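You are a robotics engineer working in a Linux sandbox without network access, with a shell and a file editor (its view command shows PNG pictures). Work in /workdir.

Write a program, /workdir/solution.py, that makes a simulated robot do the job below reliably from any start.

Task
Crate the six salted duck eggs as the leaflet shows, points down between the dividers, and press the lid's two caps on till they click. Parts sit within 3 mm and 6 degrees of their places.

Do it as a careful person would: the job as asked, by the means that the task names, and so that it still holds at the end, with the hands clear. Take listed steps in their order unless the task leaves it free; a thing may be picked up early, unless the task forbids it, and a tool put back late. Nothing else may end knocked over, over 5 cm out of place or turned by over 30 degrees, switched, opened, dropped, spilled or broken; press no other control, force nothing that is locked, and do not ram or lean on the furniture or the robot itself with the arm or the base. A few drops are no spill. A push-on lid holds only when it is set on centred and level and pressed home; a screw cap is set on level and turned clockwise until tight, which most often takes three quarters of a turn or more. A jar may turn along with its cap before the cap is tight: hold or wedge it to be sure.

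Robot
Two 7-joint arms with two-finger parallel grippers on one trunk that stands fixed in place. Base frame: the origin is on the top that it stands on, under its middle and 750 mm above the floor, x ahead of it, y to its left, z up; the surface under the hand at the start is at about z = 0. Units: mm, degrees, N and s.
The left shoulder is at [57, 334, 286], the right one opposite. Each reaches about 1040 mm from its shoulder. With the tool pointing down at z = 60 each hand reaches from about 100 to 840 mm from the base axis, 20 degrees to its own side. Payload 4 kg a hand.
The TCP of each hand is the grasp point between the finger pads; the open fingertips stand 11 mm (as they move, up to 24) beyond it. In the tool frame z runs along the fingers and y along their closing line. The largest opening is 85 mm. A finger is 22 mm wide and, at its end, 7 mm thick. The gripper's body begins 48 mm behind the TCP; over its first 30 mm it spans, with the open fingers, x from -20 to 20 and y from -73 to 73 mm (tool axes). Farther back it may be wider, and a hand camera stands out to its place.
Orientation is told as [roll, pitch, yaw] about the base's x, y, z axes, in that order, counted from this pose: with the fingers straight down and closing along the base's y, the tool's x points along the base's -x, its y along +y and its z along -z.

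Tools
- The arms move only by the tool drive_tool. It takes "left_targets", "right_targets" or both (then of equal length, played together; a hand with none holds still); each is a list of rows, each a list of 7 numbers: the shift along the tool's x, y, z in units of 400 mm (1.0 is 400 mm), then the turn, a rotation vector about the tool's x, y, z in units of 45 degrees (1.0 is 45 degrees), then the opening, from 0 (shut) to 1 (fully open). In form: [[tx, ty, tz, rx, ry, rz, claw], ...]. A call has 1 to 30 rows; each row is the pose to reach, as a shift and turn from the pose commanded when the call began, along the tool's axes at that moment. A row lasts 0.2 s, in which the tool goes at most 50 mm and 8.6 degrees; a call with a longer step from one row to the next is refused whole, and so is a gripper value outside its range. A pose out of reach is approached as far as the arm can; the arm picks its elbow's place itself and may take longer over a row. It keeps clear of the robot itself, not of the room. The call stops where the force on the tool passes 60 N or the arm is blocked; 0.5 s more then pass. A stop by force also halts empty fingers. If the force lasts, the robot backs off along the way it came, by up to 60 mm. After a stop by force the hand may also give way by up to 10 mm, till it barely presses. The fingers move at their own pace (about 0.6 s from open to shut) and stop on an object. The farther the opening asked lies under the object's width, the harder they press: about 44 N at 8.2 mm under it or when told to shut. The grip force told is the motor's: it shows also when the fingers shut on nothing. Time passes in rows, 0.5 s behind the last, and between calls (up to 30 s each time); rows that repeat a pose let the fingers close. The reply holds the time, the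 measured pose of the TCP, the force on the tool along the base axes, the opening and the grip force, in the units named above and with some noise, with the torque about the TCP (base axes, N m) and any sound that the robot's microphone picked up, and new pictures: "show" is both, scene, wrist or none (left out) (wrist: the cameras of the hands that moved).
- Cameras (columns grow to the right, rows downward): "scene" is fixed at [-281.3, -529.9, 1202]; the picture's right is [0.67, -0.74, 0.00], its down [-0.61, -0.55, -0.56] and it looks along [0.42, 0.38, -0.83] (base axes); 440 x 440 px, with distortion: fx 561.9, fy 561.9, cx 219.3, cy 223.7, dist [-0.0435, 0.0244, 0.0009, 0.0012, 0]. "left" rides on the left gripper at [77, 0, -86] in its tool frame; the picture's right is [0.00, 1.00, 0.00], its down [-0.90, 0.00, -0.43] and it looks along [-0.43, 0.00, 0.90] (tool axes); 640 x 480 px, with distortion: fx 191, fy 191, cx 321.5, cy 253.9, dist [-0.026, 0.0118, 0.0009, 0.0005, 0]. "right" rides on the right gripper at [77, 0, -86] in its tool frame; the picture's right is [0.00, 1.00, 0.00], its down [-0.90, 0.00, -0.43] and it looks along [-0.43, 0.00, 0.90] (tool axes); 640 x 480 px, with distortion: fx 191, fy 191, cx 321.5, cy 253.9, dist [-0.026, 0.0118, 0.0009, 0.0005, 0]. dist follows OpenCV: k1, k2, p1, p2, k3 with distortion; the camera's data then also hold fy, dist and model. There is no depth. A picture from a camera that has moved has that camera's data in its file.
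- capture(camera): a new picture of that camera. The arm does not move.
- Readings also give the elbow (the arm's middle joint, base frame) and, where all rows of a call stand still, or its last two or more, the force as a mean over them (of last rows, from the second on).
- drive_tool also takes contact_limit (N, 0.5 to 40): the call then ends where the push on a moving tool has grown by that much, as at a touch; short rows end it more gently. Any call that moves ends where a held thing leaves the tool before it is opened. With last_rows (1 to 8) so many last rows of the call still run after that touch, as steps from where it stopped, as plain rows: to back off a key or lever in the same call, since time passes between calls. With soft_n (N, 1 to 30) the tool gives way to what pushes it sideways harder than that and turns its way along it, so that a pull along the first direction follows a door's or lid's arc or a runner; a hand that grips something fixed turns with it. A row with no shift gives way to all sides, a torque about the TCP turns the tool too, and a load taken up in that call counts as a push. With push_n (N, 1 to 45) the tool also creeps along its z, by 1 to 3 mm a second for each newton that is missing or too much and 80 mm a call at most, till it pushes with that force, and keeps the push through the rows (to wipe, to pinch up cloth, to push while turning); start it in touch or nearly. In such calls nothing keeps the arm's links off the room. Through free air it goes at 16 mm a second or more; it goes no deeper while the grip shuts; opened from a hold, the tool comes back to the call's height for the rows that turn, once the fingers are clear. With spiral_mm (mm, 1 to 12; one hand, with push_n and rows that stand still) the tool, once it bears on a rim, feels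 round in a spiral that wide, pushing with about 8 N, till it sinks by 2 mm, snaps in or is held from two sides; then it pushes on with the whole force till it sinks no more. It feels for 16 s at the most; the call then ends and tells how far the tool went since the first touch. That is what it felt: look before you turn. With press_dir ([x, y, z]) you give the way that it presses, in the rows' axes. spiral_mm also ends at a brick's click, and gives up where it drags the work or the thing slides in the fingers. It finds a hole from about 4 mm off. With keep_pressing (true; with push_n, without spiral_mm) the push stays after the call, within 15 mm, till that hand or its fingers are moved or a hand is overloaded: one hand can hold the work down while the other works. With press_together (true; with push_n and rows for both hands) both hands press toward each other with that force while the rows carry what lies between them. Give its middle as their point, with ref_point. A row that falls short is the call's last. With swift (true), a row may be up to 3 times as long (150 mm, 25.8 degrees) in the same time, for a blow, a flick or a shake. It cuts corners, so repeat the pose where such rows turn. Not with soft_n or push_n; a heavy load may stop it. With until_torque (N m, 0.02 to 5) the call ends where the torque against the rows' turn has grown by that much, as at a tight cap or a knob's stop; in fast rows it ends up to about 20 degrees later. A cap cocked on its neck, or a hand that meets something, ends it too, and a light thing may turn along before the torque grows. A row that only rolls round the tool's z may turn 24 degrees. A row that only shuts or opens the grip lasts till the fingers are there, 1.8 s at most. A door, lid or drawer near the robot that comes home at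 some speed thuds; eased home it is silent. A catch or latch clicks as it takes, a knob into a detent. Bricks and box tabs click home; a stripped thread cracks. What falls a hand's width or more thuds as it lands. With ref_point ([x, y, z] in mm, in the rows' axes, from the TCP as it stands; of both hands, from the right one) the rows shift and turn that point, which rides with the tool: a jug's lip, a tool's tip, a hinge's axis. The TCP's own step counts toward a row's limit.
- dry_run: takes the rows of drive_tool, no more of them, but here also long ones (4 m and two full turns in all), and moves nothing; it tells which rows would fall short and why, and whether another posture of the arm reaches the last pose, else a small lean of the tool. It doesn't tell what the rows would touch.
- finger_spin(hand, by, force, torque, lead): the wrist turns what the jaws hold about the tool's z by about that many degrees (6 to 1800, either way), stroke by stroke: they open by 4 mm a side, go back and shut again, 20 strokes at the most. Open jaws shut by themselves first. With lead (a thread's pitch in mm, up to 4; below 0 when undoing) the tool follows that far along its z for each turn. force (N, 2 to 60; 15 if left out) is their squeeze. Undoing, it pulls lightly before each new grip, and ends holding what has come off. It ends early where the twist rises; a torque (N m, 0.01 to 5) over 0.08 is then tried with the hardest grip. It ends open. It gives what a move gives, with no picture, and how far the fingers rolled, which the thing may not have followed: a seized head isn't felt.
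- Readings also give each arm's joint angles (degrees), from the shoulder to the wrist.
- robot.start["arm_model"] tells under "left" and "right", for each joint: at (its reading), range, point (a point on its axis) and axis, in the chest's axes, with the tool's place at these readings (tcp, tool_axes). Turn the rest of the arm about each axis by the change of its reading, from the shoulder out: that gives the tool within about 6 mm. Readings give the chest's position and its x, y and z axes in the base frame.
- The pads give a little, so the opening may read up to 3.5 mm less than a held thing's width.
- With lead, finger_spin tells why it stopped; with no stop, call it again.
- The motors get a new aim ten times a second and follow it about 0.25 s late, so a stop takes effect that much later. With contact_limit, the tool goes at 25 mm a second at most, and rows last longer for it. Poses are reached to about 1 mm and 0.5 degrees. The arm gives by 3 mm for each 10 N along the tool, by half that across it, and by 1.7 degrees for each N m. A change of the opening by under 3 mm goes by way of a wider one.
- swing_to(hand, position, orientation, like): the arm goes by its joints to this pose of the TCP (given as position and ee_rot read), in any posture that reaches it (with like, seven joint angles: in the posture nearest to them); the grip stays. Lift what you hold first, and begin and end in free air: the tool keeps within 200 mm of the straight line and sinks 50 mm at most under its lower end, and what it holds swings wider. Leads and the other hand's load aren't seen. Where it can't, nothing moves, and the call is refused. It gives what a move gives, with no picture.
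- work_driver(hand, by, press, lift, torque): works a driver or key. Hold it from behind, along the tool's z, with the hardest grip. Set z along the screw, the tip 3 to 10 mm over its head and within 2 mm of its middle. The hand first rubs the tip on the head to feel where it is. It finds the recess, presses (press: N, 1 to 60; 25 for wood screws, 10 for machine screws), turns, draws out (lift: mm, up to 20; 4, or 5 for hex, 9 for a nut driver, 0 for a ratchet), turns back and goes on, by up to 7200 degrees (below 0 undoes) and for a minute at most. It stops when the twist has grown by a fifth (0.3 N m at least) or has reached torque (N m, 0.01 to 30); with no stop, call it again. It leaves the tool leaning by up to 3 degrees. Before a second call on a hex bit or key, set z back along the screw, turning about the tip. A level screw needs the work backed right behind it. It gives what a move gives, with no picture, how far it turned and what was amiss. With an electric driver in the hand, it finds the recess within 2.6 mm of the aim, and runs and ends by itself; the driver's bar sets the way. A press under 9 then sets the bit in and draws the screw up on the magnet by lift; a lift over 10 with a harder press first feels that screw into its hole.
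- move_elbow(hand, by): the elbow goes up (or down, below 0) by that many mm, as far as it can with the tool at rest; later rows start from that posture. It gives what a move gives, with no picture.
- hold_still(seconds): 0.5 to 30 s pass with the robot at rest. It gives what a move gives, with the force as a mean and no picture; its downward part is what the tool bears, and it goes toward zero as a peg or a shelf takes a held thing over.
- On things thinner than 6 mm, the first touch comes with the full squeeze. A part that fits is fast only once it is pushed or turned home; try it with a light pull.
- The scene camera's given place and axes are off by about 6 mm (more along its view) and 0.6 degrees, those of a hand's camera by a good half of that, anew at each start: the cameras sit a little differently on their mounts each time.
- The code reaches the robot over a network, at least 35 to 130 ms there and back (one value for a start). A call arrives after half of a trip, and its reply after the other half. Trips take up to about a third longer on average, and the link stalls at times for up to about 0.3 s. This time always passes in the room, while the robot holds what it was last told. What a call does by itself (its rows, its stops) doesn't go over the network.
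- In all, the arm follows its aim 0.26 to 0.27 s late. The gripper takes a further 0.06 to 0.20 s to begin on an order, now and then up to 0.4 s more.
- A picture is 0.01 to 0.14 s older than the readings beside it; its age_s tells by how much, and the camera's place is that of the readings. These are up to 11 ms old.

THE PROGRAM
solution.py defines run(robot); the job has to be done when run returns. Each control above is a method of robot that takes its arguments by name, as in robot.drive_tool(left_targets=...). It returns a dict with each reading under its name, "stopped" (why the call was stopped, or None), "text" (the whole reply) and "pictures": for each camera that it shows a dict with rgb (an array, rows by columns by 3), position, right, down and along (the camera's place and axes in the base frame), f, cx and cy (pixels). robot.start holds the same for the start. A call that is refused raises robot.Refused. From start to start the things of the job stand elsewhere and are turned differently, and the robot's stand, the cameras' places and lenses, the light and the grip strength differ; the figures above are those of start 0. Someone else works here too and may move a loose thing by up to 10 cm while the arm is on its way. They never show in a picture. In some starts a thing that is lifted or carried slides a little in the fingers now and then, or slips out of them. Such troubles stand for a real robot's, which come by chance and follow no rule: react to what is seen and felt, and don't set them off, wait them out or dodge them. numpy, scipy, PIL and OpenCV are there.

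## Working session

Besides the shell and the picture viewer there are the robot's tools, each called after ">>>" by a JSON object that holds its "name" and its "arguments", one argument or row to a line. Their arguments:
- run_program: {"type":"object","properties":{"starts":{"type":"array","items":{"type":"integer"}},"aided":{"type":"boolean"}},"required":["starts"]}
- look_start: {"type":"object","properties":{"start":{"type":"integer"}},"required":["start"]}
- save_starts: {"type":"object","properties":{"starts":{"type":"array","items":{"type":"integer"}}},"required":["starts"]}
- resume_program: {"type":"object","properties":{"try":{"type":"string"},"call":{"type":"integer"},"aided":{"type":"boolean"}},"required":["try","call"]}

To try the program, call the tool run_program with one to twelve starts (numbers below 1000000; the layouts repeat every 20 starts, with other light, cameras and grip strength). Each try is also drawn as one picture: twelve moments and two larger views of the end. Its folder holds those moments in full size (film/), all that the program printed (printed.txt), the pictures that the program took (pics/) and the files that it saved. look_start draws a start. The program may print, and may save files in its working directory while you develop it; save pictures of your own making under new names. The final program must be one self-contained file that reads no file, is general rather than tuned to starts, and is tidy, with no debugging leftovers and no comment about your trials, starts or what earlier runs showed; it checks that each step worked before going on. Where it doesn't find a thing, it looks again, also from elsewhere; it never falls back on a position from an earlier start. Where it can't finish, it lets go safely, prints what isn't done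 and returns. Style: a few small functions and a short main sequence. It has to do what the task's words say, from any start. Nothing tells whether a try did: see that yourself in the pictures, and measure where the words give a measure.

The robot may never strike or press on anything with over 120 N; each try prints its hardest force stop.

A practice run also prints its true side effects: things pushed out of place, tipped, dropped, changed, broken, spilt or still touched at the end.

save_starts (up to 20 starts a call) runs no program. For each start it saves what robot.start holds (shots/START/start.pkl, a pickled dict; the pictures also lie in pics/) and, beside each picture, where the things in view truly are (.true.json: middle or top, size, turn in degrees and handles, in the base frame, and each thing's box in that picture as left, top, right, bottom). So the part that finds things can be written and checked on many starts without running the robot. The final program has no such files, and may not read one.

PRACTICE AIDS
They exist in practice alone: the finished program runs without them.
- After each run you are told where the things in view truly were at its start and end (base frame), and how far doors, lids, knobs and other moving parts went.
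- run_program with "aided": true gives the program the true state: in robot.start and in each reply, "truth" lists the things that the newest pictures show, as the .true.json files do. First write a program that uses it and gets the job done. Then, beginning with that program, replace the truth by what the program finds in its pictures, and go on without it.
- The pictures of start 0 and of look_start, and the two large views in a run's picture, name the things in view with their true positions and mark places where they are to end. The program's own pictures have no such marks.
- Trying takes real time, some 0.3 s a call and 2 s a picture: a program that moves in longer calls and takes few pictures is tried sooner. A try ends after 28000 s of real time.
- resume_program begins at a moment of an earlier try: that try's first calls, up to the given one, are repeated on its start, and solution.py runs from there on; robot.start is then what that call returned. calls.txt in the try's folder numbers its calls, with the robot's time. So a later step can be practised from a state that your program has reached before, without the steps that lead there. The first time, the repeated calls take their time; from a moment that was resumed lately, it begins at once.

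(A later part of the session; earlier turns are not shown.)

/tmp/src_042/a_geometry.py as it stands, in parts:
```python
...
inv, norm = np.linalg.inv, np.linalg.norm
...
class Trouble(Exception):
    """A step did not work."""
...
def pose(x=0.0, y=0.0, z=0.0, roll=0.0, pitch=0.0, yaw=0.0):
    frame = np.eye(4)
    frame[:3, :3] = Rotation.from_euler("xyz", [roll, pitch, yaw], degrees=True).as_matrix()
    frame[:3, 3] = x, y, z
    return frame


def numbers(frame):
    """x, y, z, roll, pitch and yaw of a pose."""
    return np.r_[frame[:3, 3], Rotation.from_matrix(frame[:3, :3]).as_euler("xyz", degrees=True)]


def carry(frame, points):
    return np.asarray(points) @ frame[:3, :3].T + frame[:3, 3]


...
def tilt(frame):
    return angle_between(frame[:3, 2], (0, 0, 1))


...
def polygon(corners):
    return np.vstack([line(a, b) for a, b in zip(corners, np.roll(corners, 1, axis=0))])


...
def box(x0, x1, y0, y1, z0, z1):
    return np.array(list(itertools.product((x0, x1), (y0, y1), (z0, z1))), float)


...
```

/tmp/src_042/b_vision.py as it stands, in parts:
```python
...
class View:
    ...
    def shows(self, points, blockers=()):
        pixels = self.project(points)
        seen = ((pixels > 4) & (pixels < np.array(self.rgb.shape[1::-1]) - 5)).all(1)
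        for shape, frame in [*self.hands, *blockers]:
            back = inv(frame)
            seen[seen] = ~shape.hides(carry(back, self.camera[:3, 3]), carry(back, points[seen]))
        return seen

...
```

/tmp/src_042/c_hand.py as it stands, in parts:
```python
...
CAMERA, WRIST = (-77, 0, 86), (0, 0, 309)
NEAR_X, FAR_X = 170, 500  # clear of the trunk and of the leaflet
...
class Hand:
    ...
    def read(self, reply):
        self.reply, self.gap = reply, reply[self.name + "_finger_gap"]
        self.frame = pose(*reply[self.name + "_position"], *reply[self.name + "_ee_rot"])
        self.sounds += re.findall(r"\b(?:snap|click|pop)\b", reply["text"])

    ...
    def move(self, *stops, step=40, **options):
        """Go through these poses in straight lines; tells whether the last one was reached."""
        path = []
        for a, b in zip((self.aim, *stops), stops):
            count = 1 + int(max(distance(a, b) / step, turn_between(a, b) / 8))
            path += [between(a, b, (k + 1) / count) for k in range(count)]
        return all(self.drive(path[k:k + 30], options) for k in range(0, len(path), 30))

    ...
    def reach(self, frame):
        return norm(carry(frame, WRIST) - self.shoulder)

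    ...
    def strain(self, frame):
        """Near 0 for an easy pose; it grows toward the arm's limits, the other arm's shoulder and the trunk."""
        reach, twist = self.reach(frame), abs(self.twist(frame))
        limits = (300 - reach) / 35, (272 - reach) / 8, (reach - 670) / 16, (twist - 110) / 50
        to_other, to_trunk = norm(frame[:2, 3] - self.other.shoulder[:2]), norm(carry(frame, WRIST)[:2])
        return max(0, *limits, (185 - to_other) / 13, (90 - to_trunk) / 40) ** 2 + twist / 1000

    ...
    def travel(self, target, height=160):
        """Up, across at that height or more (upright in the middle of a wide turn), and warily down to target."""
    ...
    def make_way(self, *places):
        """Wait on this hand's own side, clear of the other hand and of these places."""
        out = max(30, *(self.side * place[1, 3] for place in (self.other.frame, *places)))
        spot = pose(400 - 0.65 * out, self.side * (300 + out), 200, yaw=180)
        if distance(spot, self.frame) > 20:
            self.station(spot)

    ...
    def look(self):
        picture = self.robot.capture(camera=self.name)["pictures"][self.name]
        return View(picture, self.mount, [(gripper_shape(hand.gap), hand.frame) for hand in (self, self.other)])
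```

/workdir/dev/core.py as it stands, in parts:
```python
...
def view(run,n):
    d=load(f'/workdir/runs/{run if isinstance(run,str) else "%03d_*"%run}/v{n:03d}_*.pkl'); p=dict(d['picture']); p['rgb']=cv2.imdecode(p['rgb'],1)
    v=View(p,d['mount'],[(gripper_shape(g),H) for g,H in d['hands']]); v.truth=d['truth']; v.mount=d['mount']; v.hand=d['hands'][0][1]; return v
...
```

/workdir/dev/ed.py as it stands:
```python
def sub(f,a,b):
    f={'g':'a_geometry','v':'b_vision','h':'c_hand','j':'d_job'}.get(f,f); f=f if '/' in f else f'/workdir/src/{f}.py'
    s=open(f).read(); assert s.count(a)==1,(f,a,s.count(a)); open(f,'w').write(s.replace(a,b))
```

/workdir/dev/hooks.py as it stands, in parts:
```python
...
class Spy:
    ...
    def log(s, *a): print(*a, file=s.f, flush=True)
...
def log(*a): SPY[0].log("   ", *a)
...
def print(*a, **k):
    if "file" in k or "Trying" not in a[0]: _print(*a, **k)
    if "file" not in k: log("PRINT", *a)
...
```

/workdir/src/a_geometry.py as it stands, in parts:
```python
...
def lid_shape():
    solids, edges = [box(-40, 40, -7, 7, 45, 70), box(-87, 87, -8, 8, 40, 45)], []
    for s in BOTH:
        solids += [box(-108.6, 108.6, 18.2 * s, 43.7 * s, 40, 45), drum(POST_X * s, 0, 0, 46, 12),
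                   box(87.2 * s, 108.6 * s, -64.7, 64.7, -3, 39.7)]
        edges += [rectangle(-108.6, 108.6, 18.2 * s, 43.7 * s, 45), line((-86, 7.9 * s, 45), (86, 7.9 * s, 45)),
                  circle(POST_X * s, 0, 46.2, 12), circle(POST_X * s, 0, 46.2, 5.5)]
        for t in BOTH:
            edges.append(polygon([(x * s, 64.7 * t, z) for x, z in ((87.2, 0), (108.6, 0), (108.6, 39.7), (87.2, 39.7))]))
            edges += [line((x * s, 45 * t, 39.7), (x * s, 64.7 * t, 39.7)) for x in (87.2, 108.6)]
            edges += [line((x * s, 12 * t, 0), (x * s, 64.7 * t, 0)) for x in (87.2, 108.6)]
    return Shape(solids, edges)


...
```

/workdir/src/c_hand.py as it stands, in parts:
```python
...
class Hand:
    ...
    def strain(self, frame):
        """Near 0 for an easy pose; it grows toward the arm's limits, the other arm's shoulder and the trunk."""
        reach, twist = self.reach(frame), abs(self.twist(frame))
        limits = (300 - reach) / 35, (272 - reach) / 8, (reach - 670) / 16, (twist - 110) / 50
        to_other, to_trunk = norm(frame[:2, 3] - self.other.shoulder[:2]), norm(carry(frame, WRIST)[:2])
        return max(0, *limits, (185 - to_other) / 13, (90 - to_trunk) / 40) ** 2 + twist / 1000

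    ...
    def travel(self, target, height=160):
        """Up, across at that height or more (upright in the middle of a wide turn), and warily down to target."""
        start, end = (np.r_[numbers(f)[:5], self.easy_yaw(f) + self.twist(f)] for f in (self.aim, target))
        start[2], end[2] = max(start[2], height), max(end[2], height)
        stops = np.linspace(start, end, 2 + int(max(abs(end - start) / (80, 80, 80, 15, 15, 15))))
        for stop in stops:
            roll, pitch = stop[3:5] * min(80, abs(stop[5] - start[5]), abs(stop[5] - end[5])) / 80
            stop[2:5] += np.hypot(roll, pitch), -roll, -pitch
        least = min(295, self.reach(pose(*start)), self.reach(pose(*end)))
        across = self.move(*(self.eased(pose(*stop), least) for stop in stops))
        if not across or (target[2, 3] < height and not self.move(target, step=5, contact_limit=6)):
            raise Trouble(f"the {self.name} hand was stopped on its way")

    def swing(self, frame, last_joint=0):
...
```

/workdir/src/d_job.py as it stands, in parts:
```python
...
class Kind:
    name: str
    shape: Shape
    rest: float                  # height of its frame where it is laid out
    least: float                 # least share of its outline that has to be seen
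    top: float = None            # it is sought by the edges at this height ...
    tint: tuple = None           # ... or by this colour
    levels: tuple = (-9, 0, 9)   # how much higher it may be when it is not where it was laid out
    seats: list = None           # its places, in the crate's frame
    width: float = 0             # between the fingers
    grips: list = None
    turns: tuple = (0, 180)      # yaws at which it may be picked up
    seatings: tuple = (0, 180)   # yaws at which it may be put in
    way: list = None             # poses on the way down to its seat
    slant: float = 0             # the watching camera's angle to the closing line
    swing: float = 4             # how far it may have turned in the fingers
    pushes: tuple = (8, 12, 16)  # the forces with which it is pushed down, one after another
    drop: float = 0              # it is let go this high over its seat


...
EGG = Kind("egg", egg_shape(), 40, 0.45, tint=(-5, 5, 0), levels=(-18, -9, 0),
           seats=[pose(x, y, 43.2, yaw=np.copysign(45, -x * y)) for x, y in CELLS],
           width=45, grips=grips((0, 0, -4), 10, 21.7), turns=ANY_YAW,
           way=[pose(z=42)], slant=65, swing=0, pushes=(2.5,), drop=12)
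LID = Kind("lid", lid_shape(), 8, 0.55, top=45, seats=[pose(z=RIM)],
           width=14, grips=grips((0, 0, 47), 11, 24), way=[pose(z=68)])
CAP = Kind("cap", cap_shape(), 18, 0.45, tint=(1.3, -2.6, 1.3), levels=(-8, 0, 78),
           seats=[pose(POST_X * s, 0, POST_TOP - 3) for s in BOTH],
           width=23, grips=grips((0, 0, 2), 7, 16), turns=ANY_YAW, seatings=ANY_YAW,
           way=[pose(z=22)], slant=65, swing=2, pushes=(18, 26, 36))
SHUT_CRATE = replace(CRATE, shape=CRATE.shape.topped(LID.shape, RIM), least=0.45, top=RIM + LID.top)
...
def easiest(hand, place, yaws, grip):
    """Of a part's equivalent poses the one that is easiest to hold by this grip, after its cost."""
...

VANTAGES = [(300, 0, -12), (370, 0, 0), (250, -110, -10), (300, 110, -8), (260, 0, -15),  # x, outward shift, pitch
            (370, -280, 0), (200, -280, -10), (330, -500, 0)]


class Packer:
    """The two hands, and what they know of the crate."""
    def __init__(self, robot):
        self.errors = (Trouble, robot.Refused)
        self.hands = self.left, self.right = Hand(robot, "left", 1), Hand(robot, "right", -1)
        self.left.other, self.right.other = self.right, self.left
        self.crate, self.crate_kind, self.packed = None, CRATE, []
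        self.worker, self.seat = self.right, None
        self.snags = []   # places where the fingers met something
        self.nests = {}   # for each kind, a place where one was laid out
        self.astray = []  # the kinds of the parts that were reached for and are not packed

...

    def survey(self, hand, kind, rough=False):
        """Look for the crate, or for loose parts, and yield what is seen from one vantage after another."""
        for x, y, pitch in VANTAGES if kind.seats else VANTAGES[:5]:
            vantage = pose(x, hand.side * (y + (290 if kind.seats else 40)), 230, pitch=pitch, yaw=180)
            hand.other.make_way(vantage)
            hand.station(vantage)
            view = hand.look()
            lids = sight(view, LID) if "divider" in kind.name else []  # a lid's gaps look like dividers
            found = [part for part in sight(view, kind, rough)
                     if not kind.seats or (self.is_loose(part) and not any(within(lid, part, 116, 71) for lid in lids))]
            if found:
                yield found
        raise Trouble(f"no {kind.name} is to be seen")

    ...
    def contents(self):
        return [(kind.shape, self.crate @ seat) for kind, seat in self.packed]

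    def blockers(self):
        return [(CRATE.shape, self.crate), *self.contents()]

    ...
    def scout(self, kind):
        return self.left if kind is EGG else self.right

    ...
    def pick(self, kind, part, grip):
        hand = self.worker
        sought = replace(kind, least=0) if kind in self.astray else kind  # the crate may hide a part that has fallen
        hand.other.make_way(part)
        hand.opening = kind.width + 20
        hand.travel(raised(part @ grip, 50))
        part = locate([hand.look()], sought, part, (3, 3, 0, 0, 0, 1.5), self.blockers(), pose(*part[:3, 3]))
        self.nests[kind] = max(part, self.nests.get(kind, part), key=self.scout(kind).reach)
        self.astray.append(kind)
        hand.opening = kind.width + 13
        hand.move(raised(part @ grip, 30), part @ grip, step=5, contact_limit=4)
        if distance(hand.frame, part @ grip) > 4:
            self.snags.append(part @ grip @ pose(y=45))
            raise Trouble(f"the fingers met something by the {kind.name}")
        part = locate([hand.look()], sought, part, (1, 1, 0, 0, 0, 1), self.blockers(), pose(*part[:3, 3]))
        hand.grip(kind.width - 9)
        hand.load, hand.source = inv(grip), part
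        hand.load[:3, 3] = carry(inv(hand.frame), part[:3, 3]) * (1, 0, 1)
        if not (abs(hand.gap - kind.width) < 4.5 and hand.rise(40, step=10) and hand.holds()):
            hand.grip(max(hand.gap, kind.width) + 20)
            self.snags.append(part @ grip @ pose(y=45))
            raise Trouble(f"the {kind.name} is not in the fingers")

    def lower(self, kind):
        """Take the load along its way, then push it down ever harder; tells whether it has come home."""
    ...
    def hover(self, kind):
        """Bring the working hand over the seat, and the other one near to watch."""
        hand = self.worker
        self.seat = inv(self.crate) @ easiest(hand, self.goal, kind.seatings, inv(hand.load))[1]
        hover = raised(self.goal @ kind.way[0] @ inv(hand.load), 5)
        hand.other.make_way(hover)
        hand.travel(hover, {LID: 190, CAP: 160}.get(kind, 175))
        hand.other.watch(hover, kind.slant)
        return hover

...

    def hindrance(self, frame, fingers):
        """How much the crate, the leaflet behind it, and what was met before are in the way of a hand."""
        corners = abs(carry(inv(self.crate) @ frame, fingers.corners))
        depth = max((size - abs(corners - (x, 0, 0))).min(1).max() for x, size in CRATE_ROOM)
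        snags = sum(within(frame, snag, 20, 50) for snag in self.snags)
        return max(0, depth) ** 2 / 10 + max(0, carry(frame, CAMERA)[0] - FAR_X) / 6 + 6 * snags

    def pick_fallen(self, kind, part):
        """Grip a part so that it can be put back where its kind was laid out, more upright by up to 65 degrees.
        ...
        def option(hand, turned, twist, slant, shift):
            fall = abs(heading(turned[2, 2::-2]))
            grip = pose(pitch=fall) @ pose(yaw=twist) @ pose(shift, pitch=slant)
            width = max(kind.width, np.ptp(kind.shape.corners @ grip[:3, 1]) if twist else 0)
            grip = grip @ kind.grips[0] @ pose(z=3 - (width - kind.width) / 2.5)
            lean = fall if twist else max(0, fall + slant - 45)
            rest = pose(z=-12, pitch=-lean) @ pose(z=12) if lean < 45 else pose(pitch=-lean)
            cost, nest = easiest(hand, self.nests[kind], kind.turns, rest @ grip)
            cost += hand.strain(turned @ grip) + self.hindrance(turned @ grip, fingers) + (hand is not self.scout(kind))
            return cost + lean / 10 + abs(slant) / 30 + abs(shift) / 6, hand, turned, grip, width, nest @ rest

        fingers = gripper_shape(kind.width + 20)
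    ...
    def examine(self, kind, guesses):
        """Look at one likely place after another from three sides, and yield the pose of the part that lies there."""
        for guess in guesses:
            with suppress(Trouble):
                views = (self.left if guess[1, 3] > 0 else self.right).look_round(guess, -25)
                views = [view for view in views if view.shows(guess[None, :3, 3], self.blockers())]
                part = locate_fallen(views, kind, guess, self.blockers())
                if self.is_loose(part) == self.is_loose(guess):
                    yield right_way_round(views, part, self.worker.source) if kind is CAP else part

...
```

```bash
cd /workdir && for r in "042_start102 526 601" "042_start105 336 405" "042_start108 402 430"; do set -- $r; echo $1; sed -n "/^$2 /,/^$3 /p" runs/$1/log.txt | awk '/capture/{c=$1} /MOVED/{print} /fit [123] \[23/{n++; last=$0; if(n==1)first=$0; next} {if(n>40) print c, substr(first,22,22), substr(last,5,6), substr(last,22,45), substr(last,length(last)-4); n=0}' | head -12; done
```

```text
042_start102
      TRUE post cap (295.0, -80.0, 99.0) 0 0 MOVED@526
576 [ 358.   134.2   13.4  fit 2  [356.4 135.2  -1.2 120.8  90.    0. ] d [0. 0  0.48
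591 [ 311.8 -116.9    3.6  fit 2  [ 321.7 -108.4   23.8  133.6   90.     0. ] d  0.57
042_start105
      TRUE post cap (256.0, 193.0, 96.0) 2 0 MOVED@336
346 [ 297.9 -278.1   18.3  fit 3  [ 297.9 -278.1   18.4    0.     0.    90.5] d  0.84
391 [183.7 263.   17.6   0 fit 3  [210.9 260.4  33.   62.2  90.    0. ] d [ 0.   0.15
401 [247.2 291.2   9.    0 fit 3  [234.5 282.3  10.   25.3  90.    0. ] d [ 0.   0.18
042_start108
      TRUE post cap (207.0, -584.0, 10.0) 180 0 MOVED@402
422 [ 333.5 -111.     7.3  fit 1  [ 321.5 -118.4   14.7   48.6   90.     0. ] d  0.27
```

```bash
cd /workdir && python3 - <<'EOF'
exec(open('dev/ed.py').read())
sub('j','''VANTAGES = [(300, 0, -12), (370, 0, 0), (250, -110, -10), (300, 110, -8), (260, 0, -15),  # x, outward shift, pitch
            (370, -280, 0), (200, -280, -10), (330, -500, 0)]
''','''# From where a hand looks for things: x, y toward its own side, pitch.
CRATE_VANTAGES = [(300, 40, -12), (370, 40, 0), (250, -70, -10), (300, 150, -8), (260, 40, -15)]
PART_VANTAGES = [(x, y + 250, pitch) for x, y, pitch in CRATE_VANTAGES] + [(370, 10, 0), (200, 10, -10)]
''')
sub('j','''        for x, y, pitch in VANTAGES if kind.seats else VANTAGES[:5]:
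            vantage = pose(x, hand.side * (y + (290 if kind.seats else 40)), 230, pitch=pitch, yaw=180)
''','''        hands, vantages = ([first, first.other], PART_VANTAGES) if kind.seats else ([first], CRATE_VANTAGES)
        for hand, (x, y, pitch) in itertools.product(hands, vantages):
            vantage = pose(x, y * hand.side, 230, pitch=pitch, yaw=180)
''')
sub('j','def survey(self, hand, kind, rough=False):','def survey(self, first, kind, rough=False):')
sub('j','if view.shows(guess[None, :3, 3], self.blockers())]','if view.shows(carry(guess, [(0, 0, 9)]), self.blockers())]')
sub('j','''        hand.other.make_way(part)
        hand.opening = kind.width + 20
''','''        self.snags.append(part @ grip @ pose(y=45))
        hand.other.make_way(part)
        hand.opening = kind.width + 20
''')
sub('j','''            self.snags.append(part @ grip @ pose(y=45))
            raise Trouble(f"the fingers met''','''            raise Trouble(f"the fingers met''')
sub('j','''            self.snags.append(part @ grip @ pose(y=45))
            raise Trouble(f"the {kind.name} is not in the fingers")
''','''            raise Trouble(f"the {kind.name} is not in the fingers")
        self.snags.pop()
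''')
sub('j','# places where the fingers met something','# where a finger was in the grips that failed')
sub('j','hand.travel(hover, {LID: 190, CAP: 160}.get(kind, 175))','hand.travel(hover, kind.carried)')
sub('j','''    way: list = None ''','''    carried: float = 175         # the hand's height with it, which clears the crate's posts
    way: list = None ''')
sub('j','''           way=[pose(z=42)],''','''           carried=165, way=[pose(z=42)],''')
sub('j','''way=[pose(z=68)])''','''carried=190, way=[pose(z=68)])''')
sub('j','''           way=[pose(z=22)],''','''           carried=160, way=[pose(z=22)],''')
sub('h','''        to_other, to_trunk = norm(frame[:2, 3] - self.other.shoulder[:2]), norm(carry(frame, WRIST)[:2])
''','''        ends = carry(frame, [(0, 0, 0), WRIST])[:, :2]
        to_other, to_trunk = norm(ends - self.other.shoulder[:2], axis=1).min(), norm(ends[1])
''')
sub('h','''            raise Trouble(f"the {self.name} hand was stopped on its way")
''','''            if "would meet" in self.reply["text"]:
                self.move(pose(40, 30 * self.side) @ self.aim, step=5, contact_limit=6)
            raise Trouble(f"the {self.name} hand was stopped on its way")
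''')
EOF
dev/B; python3 - <<'EOF'
# how near to the other shoulder did wrists come in normal runs without trouble?
import warnings; warnings.simplefilter('ignore')
exec(open('/workdir/dev/core.py').read())
out=[]
for f in sorted(glob.glob('/workdir/runs/04[12]_*/log.txt')+glob.glob('/workdir/runs/035_*/log.txt')):
    best=(999,)
    for l in open(f):
        m=re.match(r'(\d+) drive ([lr]) \S+ (?:\{.*?\})? (\[.*?\]) (\[.*?\])',l)
        if m:
            F=pose(*eval(m.group(3)),*eval(m.group(4))); s=np.array([60,-330 if m.group(2)=='l' else 330])
            best=min(best,(round(norm(carry(F,WRIST)[:2]-s)),round(norm(F[:2,3]-s)),m.group(1),'meet' in l))
    out.append((best,f.split('/')[3]))
for o in sorted(out)[:10]: print(o)
EOF
```

```text
((99, 195, '417', True), '042_start111')
((116, 191, '218', False), '042_start117')
((158, 158, '584', False), '041_start107')
((167, 167, '609', False), '041_start115')
((167, 168, '283', False), '041_start111')
((170, 170, '30', False), '041_start106')
((171, 170, '262', False), '035_start131')
((171, 171, '28', False), '035_start126')
((173, 174, '56', False), '035_start105')
((173, 174, '56', False), '042_start105')
```

```bash
cd /workdir && J='s/zzz//' X='fit 3|220 130|fit 1|TRUE' W=200 dev/L 042_start117 207 222 | sed -E 's/F \[[^]]*\]//'; ls dev
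```

```text
    fit 2 [45 45 62] [ 266.1   67.7   43.2    1.1   -0.2 -158.4] d [-0.  -0.2 -0.   1.1 -0.2 -0. ] score 0.82
    RESULT egg [-0.  -0.2 -0.   1.1 -0.2 -0. ] tilt 1.1 true [-0.  -0.5 -0.2] 0
    ===== egg
209 drive r 406.0  [380.5, -329.9, 199.6] [-0.1, 0.1, -180.0]  g 10.1 0.1 j [5, 9, 6, 118, -1, 52, 1]
210 drive l 408.8  [299.9, 291.2, 230.2] [0.4, -12.1, -179.9]  g 50.5 0.0 j [-52, 19, -73, 115, 14, 71, -28]
211 swing l 412.6  [300.1, 289.4, 230.6] [0.1, -12.1, 179.9]  g 50.5 0.0 j [0, 6, -7, 116, 0, 69, -7]
213 drive l 417.5  [101.8, 758.8, 200.7] [0.1, 0.0, 179.9]  g 50.5 0.1 j [-60, 24, 33, 99, -15, 60, 99]
214 swing l 423.2  [102.1, 757.9, 200.1] [0.2, 0.0, 179.8]  g 50.5 0.0 j [49, -65, 77, 100, 63, 96, 26]
215 drive r 429.1  [211.4, 450.5, 159.6] [0.2, 24.9, -105.1]  g 65.6 0.1 j [73, 59, -18, 43, 22, 54, -14]
216 drive r 431.7 cl6 [210.5, 448.6, 110.1] [0.2, 24.9, -105.1]  g 65.6 0.1 j [73, 61, -17, 48, 23, 47, -16]
218 drive r 435.0 cl4 [209.1, 449.9, 60.5] [-0.3, 25.1, -105.3]  g 58.6 0.0 j [73, 65, -16, 50, 24, 42, -17]
220 drive r 437.6  [209.6, 450.1, 60.6] [-0.1, 25.0, -105.0]  g 44.7 32.5 j [73, 65, -16, 50, 24, 42, -17]
221 drive r 439.2  [208.6, 449.9, 100.5] [-0.2, 25.1, -105.0]  g 44.7 32.1 j [73, 62, -17, 48, 23, 46, -16]
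222 drive r 441.3  [250.2, 280.2, 178.2] [0.1, 20.5, -86.7]  g 57.4 0.0 j [50, 42, -32, 78, 20, 44, 9] heard: thud
B
F
L
P
R
S
agree.py
ba.py
capcases.py
core.py
cr.py
ed.py
exset.pkl
exset.py
extest.py
geo.py
hooks.py
inhand.py
lib0.py
measure.py
measure2.py
mont.py
pv.py
scores.py
slips.py
t1.py
t10.py
t11.py
t12.py
t13.py
t14.py
t15.py
t16.py
t2.py
t20.py
t21.py
t22.py
t23.py
t24.py
t25.py
t3.py
t4.py
t5.py
t6.py
t7.py
t8.py
t9.py
tri.py
x1.py
x2.py
x3.py
x_drop.py
x_round.py
x_slip.py
```

```bash
cd /workdir && python3 - <<'EOF'
exec(open('dev/ed.py').read())
sub('h','''        ends = carry(frame, [(0, 0, 0), WRIST])[:, :2]
        to_other, to_trunk = norm(ends - self.other.shoulder[:2], axis=1).min(), norm(ends[1])
''','''        to_other, to_trunk = norm(frame[:2, 3] - self.other.shoulder[:2]), norm(carry(frame, WRIST)[:2])
''')
sub('j','''    def hindrance(self, frame, fingers):
        """How much the crate, the leaflet behind it, and what was met before are in the way of a hand."""
''','''    def hindrance(self, hand, frame, fingers):
        """How much the crate, the leaflet behind it, the other arm and what was met before are in a hand's way."""
''')
sub('j','''        return max(0, depth) ** 2 / 10 + max(0, carry(frame, CAMERA)[0] - FAR_X) / 6 + 6 * snags
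''','''        beyond, crowding = carry(frame, CAMERA)[0] - FAR_X, 180 - norm((carry(frame, WRIST) - hand.other.shoulder)[:2])
        return max(0, depth) ** 2 / 10 + max(0, beyond) / 6 + max(0, crowding) / 2 + 6 * snags
''')
sub('j','''            cost += hand.strain(turned @ grip) + self.hindrance(turned @ grip, fingers) + (hand is not self.scout(kind))
            return cost + lean / 10 + abs(slant) / 30 + abs(shift) / 6, hand, turned, grip, width, nest @ rest
''','''            cost += hand.strain(turned @ grip) + self.hindrance(hand, turned @ grip, fingers)
            cost += lean / 10 + abs(slant) / 30 + abs(shift) / 6 + (hand is not self.scout(kind))
            return cost, hand, turned, grip, width, nest @ rest
''')
EOF
cat > /tmp/t2.py <<'EOF'
import warnings; warnings.simplefilter('ignore')
exec(open('/workdir/dev/core.py').read())
class R: Refused=KeyError; start={h+k:v for h in('left','right') for k,v in (('_finger_gap',85),('_position',[0,0,0]),('_ee_rot',[0,0,0]))}; start['text']=''
p=Packer(R); p.crate=pose(235,50,yaw=-90); p.nests={EGG:pose(393,284,40)}
_c=cheapest
def cheapest(o):
    r=_c(o)
    if len(r)==6: print('cost %.1f'%r[0],end=' ')
    return r
def pick(kind,part,grip): print(p.worker.name,numbers(part@grip),'reach %.0f'%p.worker.reach(part@grip),'w %.0f'%kind.width)
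p.pick=pick
for xy in ((179,189),(150,230),(200,200)):
  for yaw in range(0,360,60):
    try: p.pick_fallen(EGG,pose(*xy,23,pitch=100,yaw=yaw))
    except Trouble as t: print(t)
EOF
python3 /tmp/t2.py
```

```text
cost 13.1 right [177.36 191.84  38.44   0.    10.   -60.  ] reach 500 w 58
cost 13.1 right [177.36 191.84  38.44   0.    10.   -60.  ] reach 500 w 58
cost 6.5 right [179.  189.   43.7   0.    0.  -60. ] reach 537 w 45
cost 13.1 right [177.36 191.84  38.44   0.    10.   -60.  ] reach 500 w 58
cost 13.1 right [177.36 191.84  38.44   0.    10.   -60.  ] reach 500 w 58
cost 6.9 right [179.  189.   43.7   0.    0.  120. ] reach 537 w 45
cost 12.5 left [150.   222.86  35.36   0.    30.   -90.  ] reach 277 w 61
cost 12.3 left [150.   220.44  39.55   0.    30.   -90.  ] reach 280 w 49
cost 11.5 left [155.17 221.04  40.93   0.    30.   -60.  ] reach 299 w 45
cost 11.3 left [160.35 230.    40.93   0.    30.    -0.  ] reach 275 w 45
cost 12.3 left [150.   220.44  39.55   0.    30.   -90.  ] reach 280 w 49
cost 9.2 left [156.54 218.67  42.45   0.   -20.   120.  ] reach 256 w 45
cost 12.8 right [ 205.68  209.84   37.74    0.    -20.   -120.  ] reach 663 w 58
cost 6.2 right [ 206.54  211.33   42.45    0.    -20.   -120.  ] reach 665 w 45
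cost 6.7 right [200.  200.   43.7   0.    0.  -60. ] reach 552 w 45
cost 12.8 right [ 205.68  209.84   37.74    0.    -20.   -120.  ] reach 663 w 58
cost 11.4 right [200.   196.68  41.83   0.    10.   -90.  ] reach 497 w 49
cost 7.1 right [200.  200.   43.7   0.    0.  120. ] reach 552 w 45
```

```bash
cd /workdir && cat src/*.py > /tmp/sol.py; awk 'length>120{print FILENAME":"FNR": "$0}' src/*.py; python3 -m pyflakes /tmp/sol.py 2>&1 | head; python3 - <<'EOF'
import ast,re
s=open('/tmp/sol.py').read(); t=ast.parse(s)
for n in ast.walk(t):
    if isinstance(n,(ast.FunctionDef,ast.ClassDef)):
        c=len(re.findall(r'\b'+n.name+r'\b',s))
        if c<2: print('unused',n.name)
        if isinstance(n,ast.FunctionDef) and n.end_lineno-n.lineno>17: print('long',n.name,n.end_lineno-n.lineno+1)
for name in set(re.findall(r'\b[A-Z][A-Z_]+\b',s)):
    if len(re.findall(r'\b'+name+r'\b',s))<2: print('const',name)
print(len(s.split('\n')))
EOF
```

```text
src/a_geometry.py:164:             edges.append(polygon([(x * s, 64.7 * t, z) for x, z in ((87.2, 0), (108.6, 0), (108.6, 39.7), (87.2, 39.7))]))
src/a_geometry.py:173:     profile = [(half, 18.7), (half, -18.7), (-half, -18.7), (-half, 18.7)] + [(n + x, z) for n in notches for x, z in notch]
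src/d_job.py:223:         views, shape, blockers = [hand.look() for hand in self.hands], self.crate_kind.shape, [*self.contents(), *blockers]
src/d_job.py:432:                 _, self.worker, grip = cheapest((easiest(hand, self.goal, EGG.seatings, grip)[0] + tilt(grip) / 20, hand, grip)
python3.13: No module named pyflakes
long search_colour 19
unused run
long pick 22
long pick_fallen 25
const RETR_LIST
const INTER_CUBIC
const BORDER_REPLICATE
const CHAIN_APPROX_NONE
1016
```

```bash
cd /workdir && python3 - <<'EOF'
exec(open('dev/ed.py').read())
sub('g','''            edges.append(polygon([(x * s, 64.7 * t, z) for x, z in ((87.2, 0), (108.6, 0), (108.6, 39.7), (87.2, 39.7))]))
''','''            edges.append(polygon([(x * s, 64.7 * t, z) for x, z in batten]))
''')
sub('g','''    solids, edges = [box(-40, 40, -7, 7, 45, 70), box(-87, 87, -8, 8, 40, 45)], []
''','''    solids, edges = [box(-40, 40, -7, 7, 45, 70), box(-87, 87, -8, 8, 40, 45)], []
    batten = (87.2, 0), (108.6, 0), (108.6, 39.7), (87.2, 39.7)
''')
sub('g','''(-half, 18.7)] + [(n + x, z) for n in notches for x, z in notch]
''','''(-half, 18.7)]
    profile += [(n + x, z) for n in notches for x, z in notch]
''')
sub('j','''        views, shape, blockers = [hand.look() for hand in self.hands], self.crate_kind.shape, [*self.contents(), *blockers]
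''','''        views = [hand.look() for hand in self.hands]
        shape, blockers = self.crate_kind.shape, [*self.contents(), *blockers]
''')
sub('j','''                _, self.worker, grip = cheapest((easiest(hand, self.goal, EGG.seatings, grip)[0] + tilt(grip) / 20, hand, grip)
                                                for hand in self.hands for grip in EGG.grips)
''','''                options = [(easiest(hand, self.goal, EGG.seatings, grip)[0] + tilt(grip) / 20, hand, grip)
                           for hand in self.hands for grip in EGG.grips]
                _, self.worker, grip = cheapest(options)
''')
EOF
dev/B; rm -rf /tmp/src_043; cp -r src /tmp/src_043
```

```text
(no output)
```

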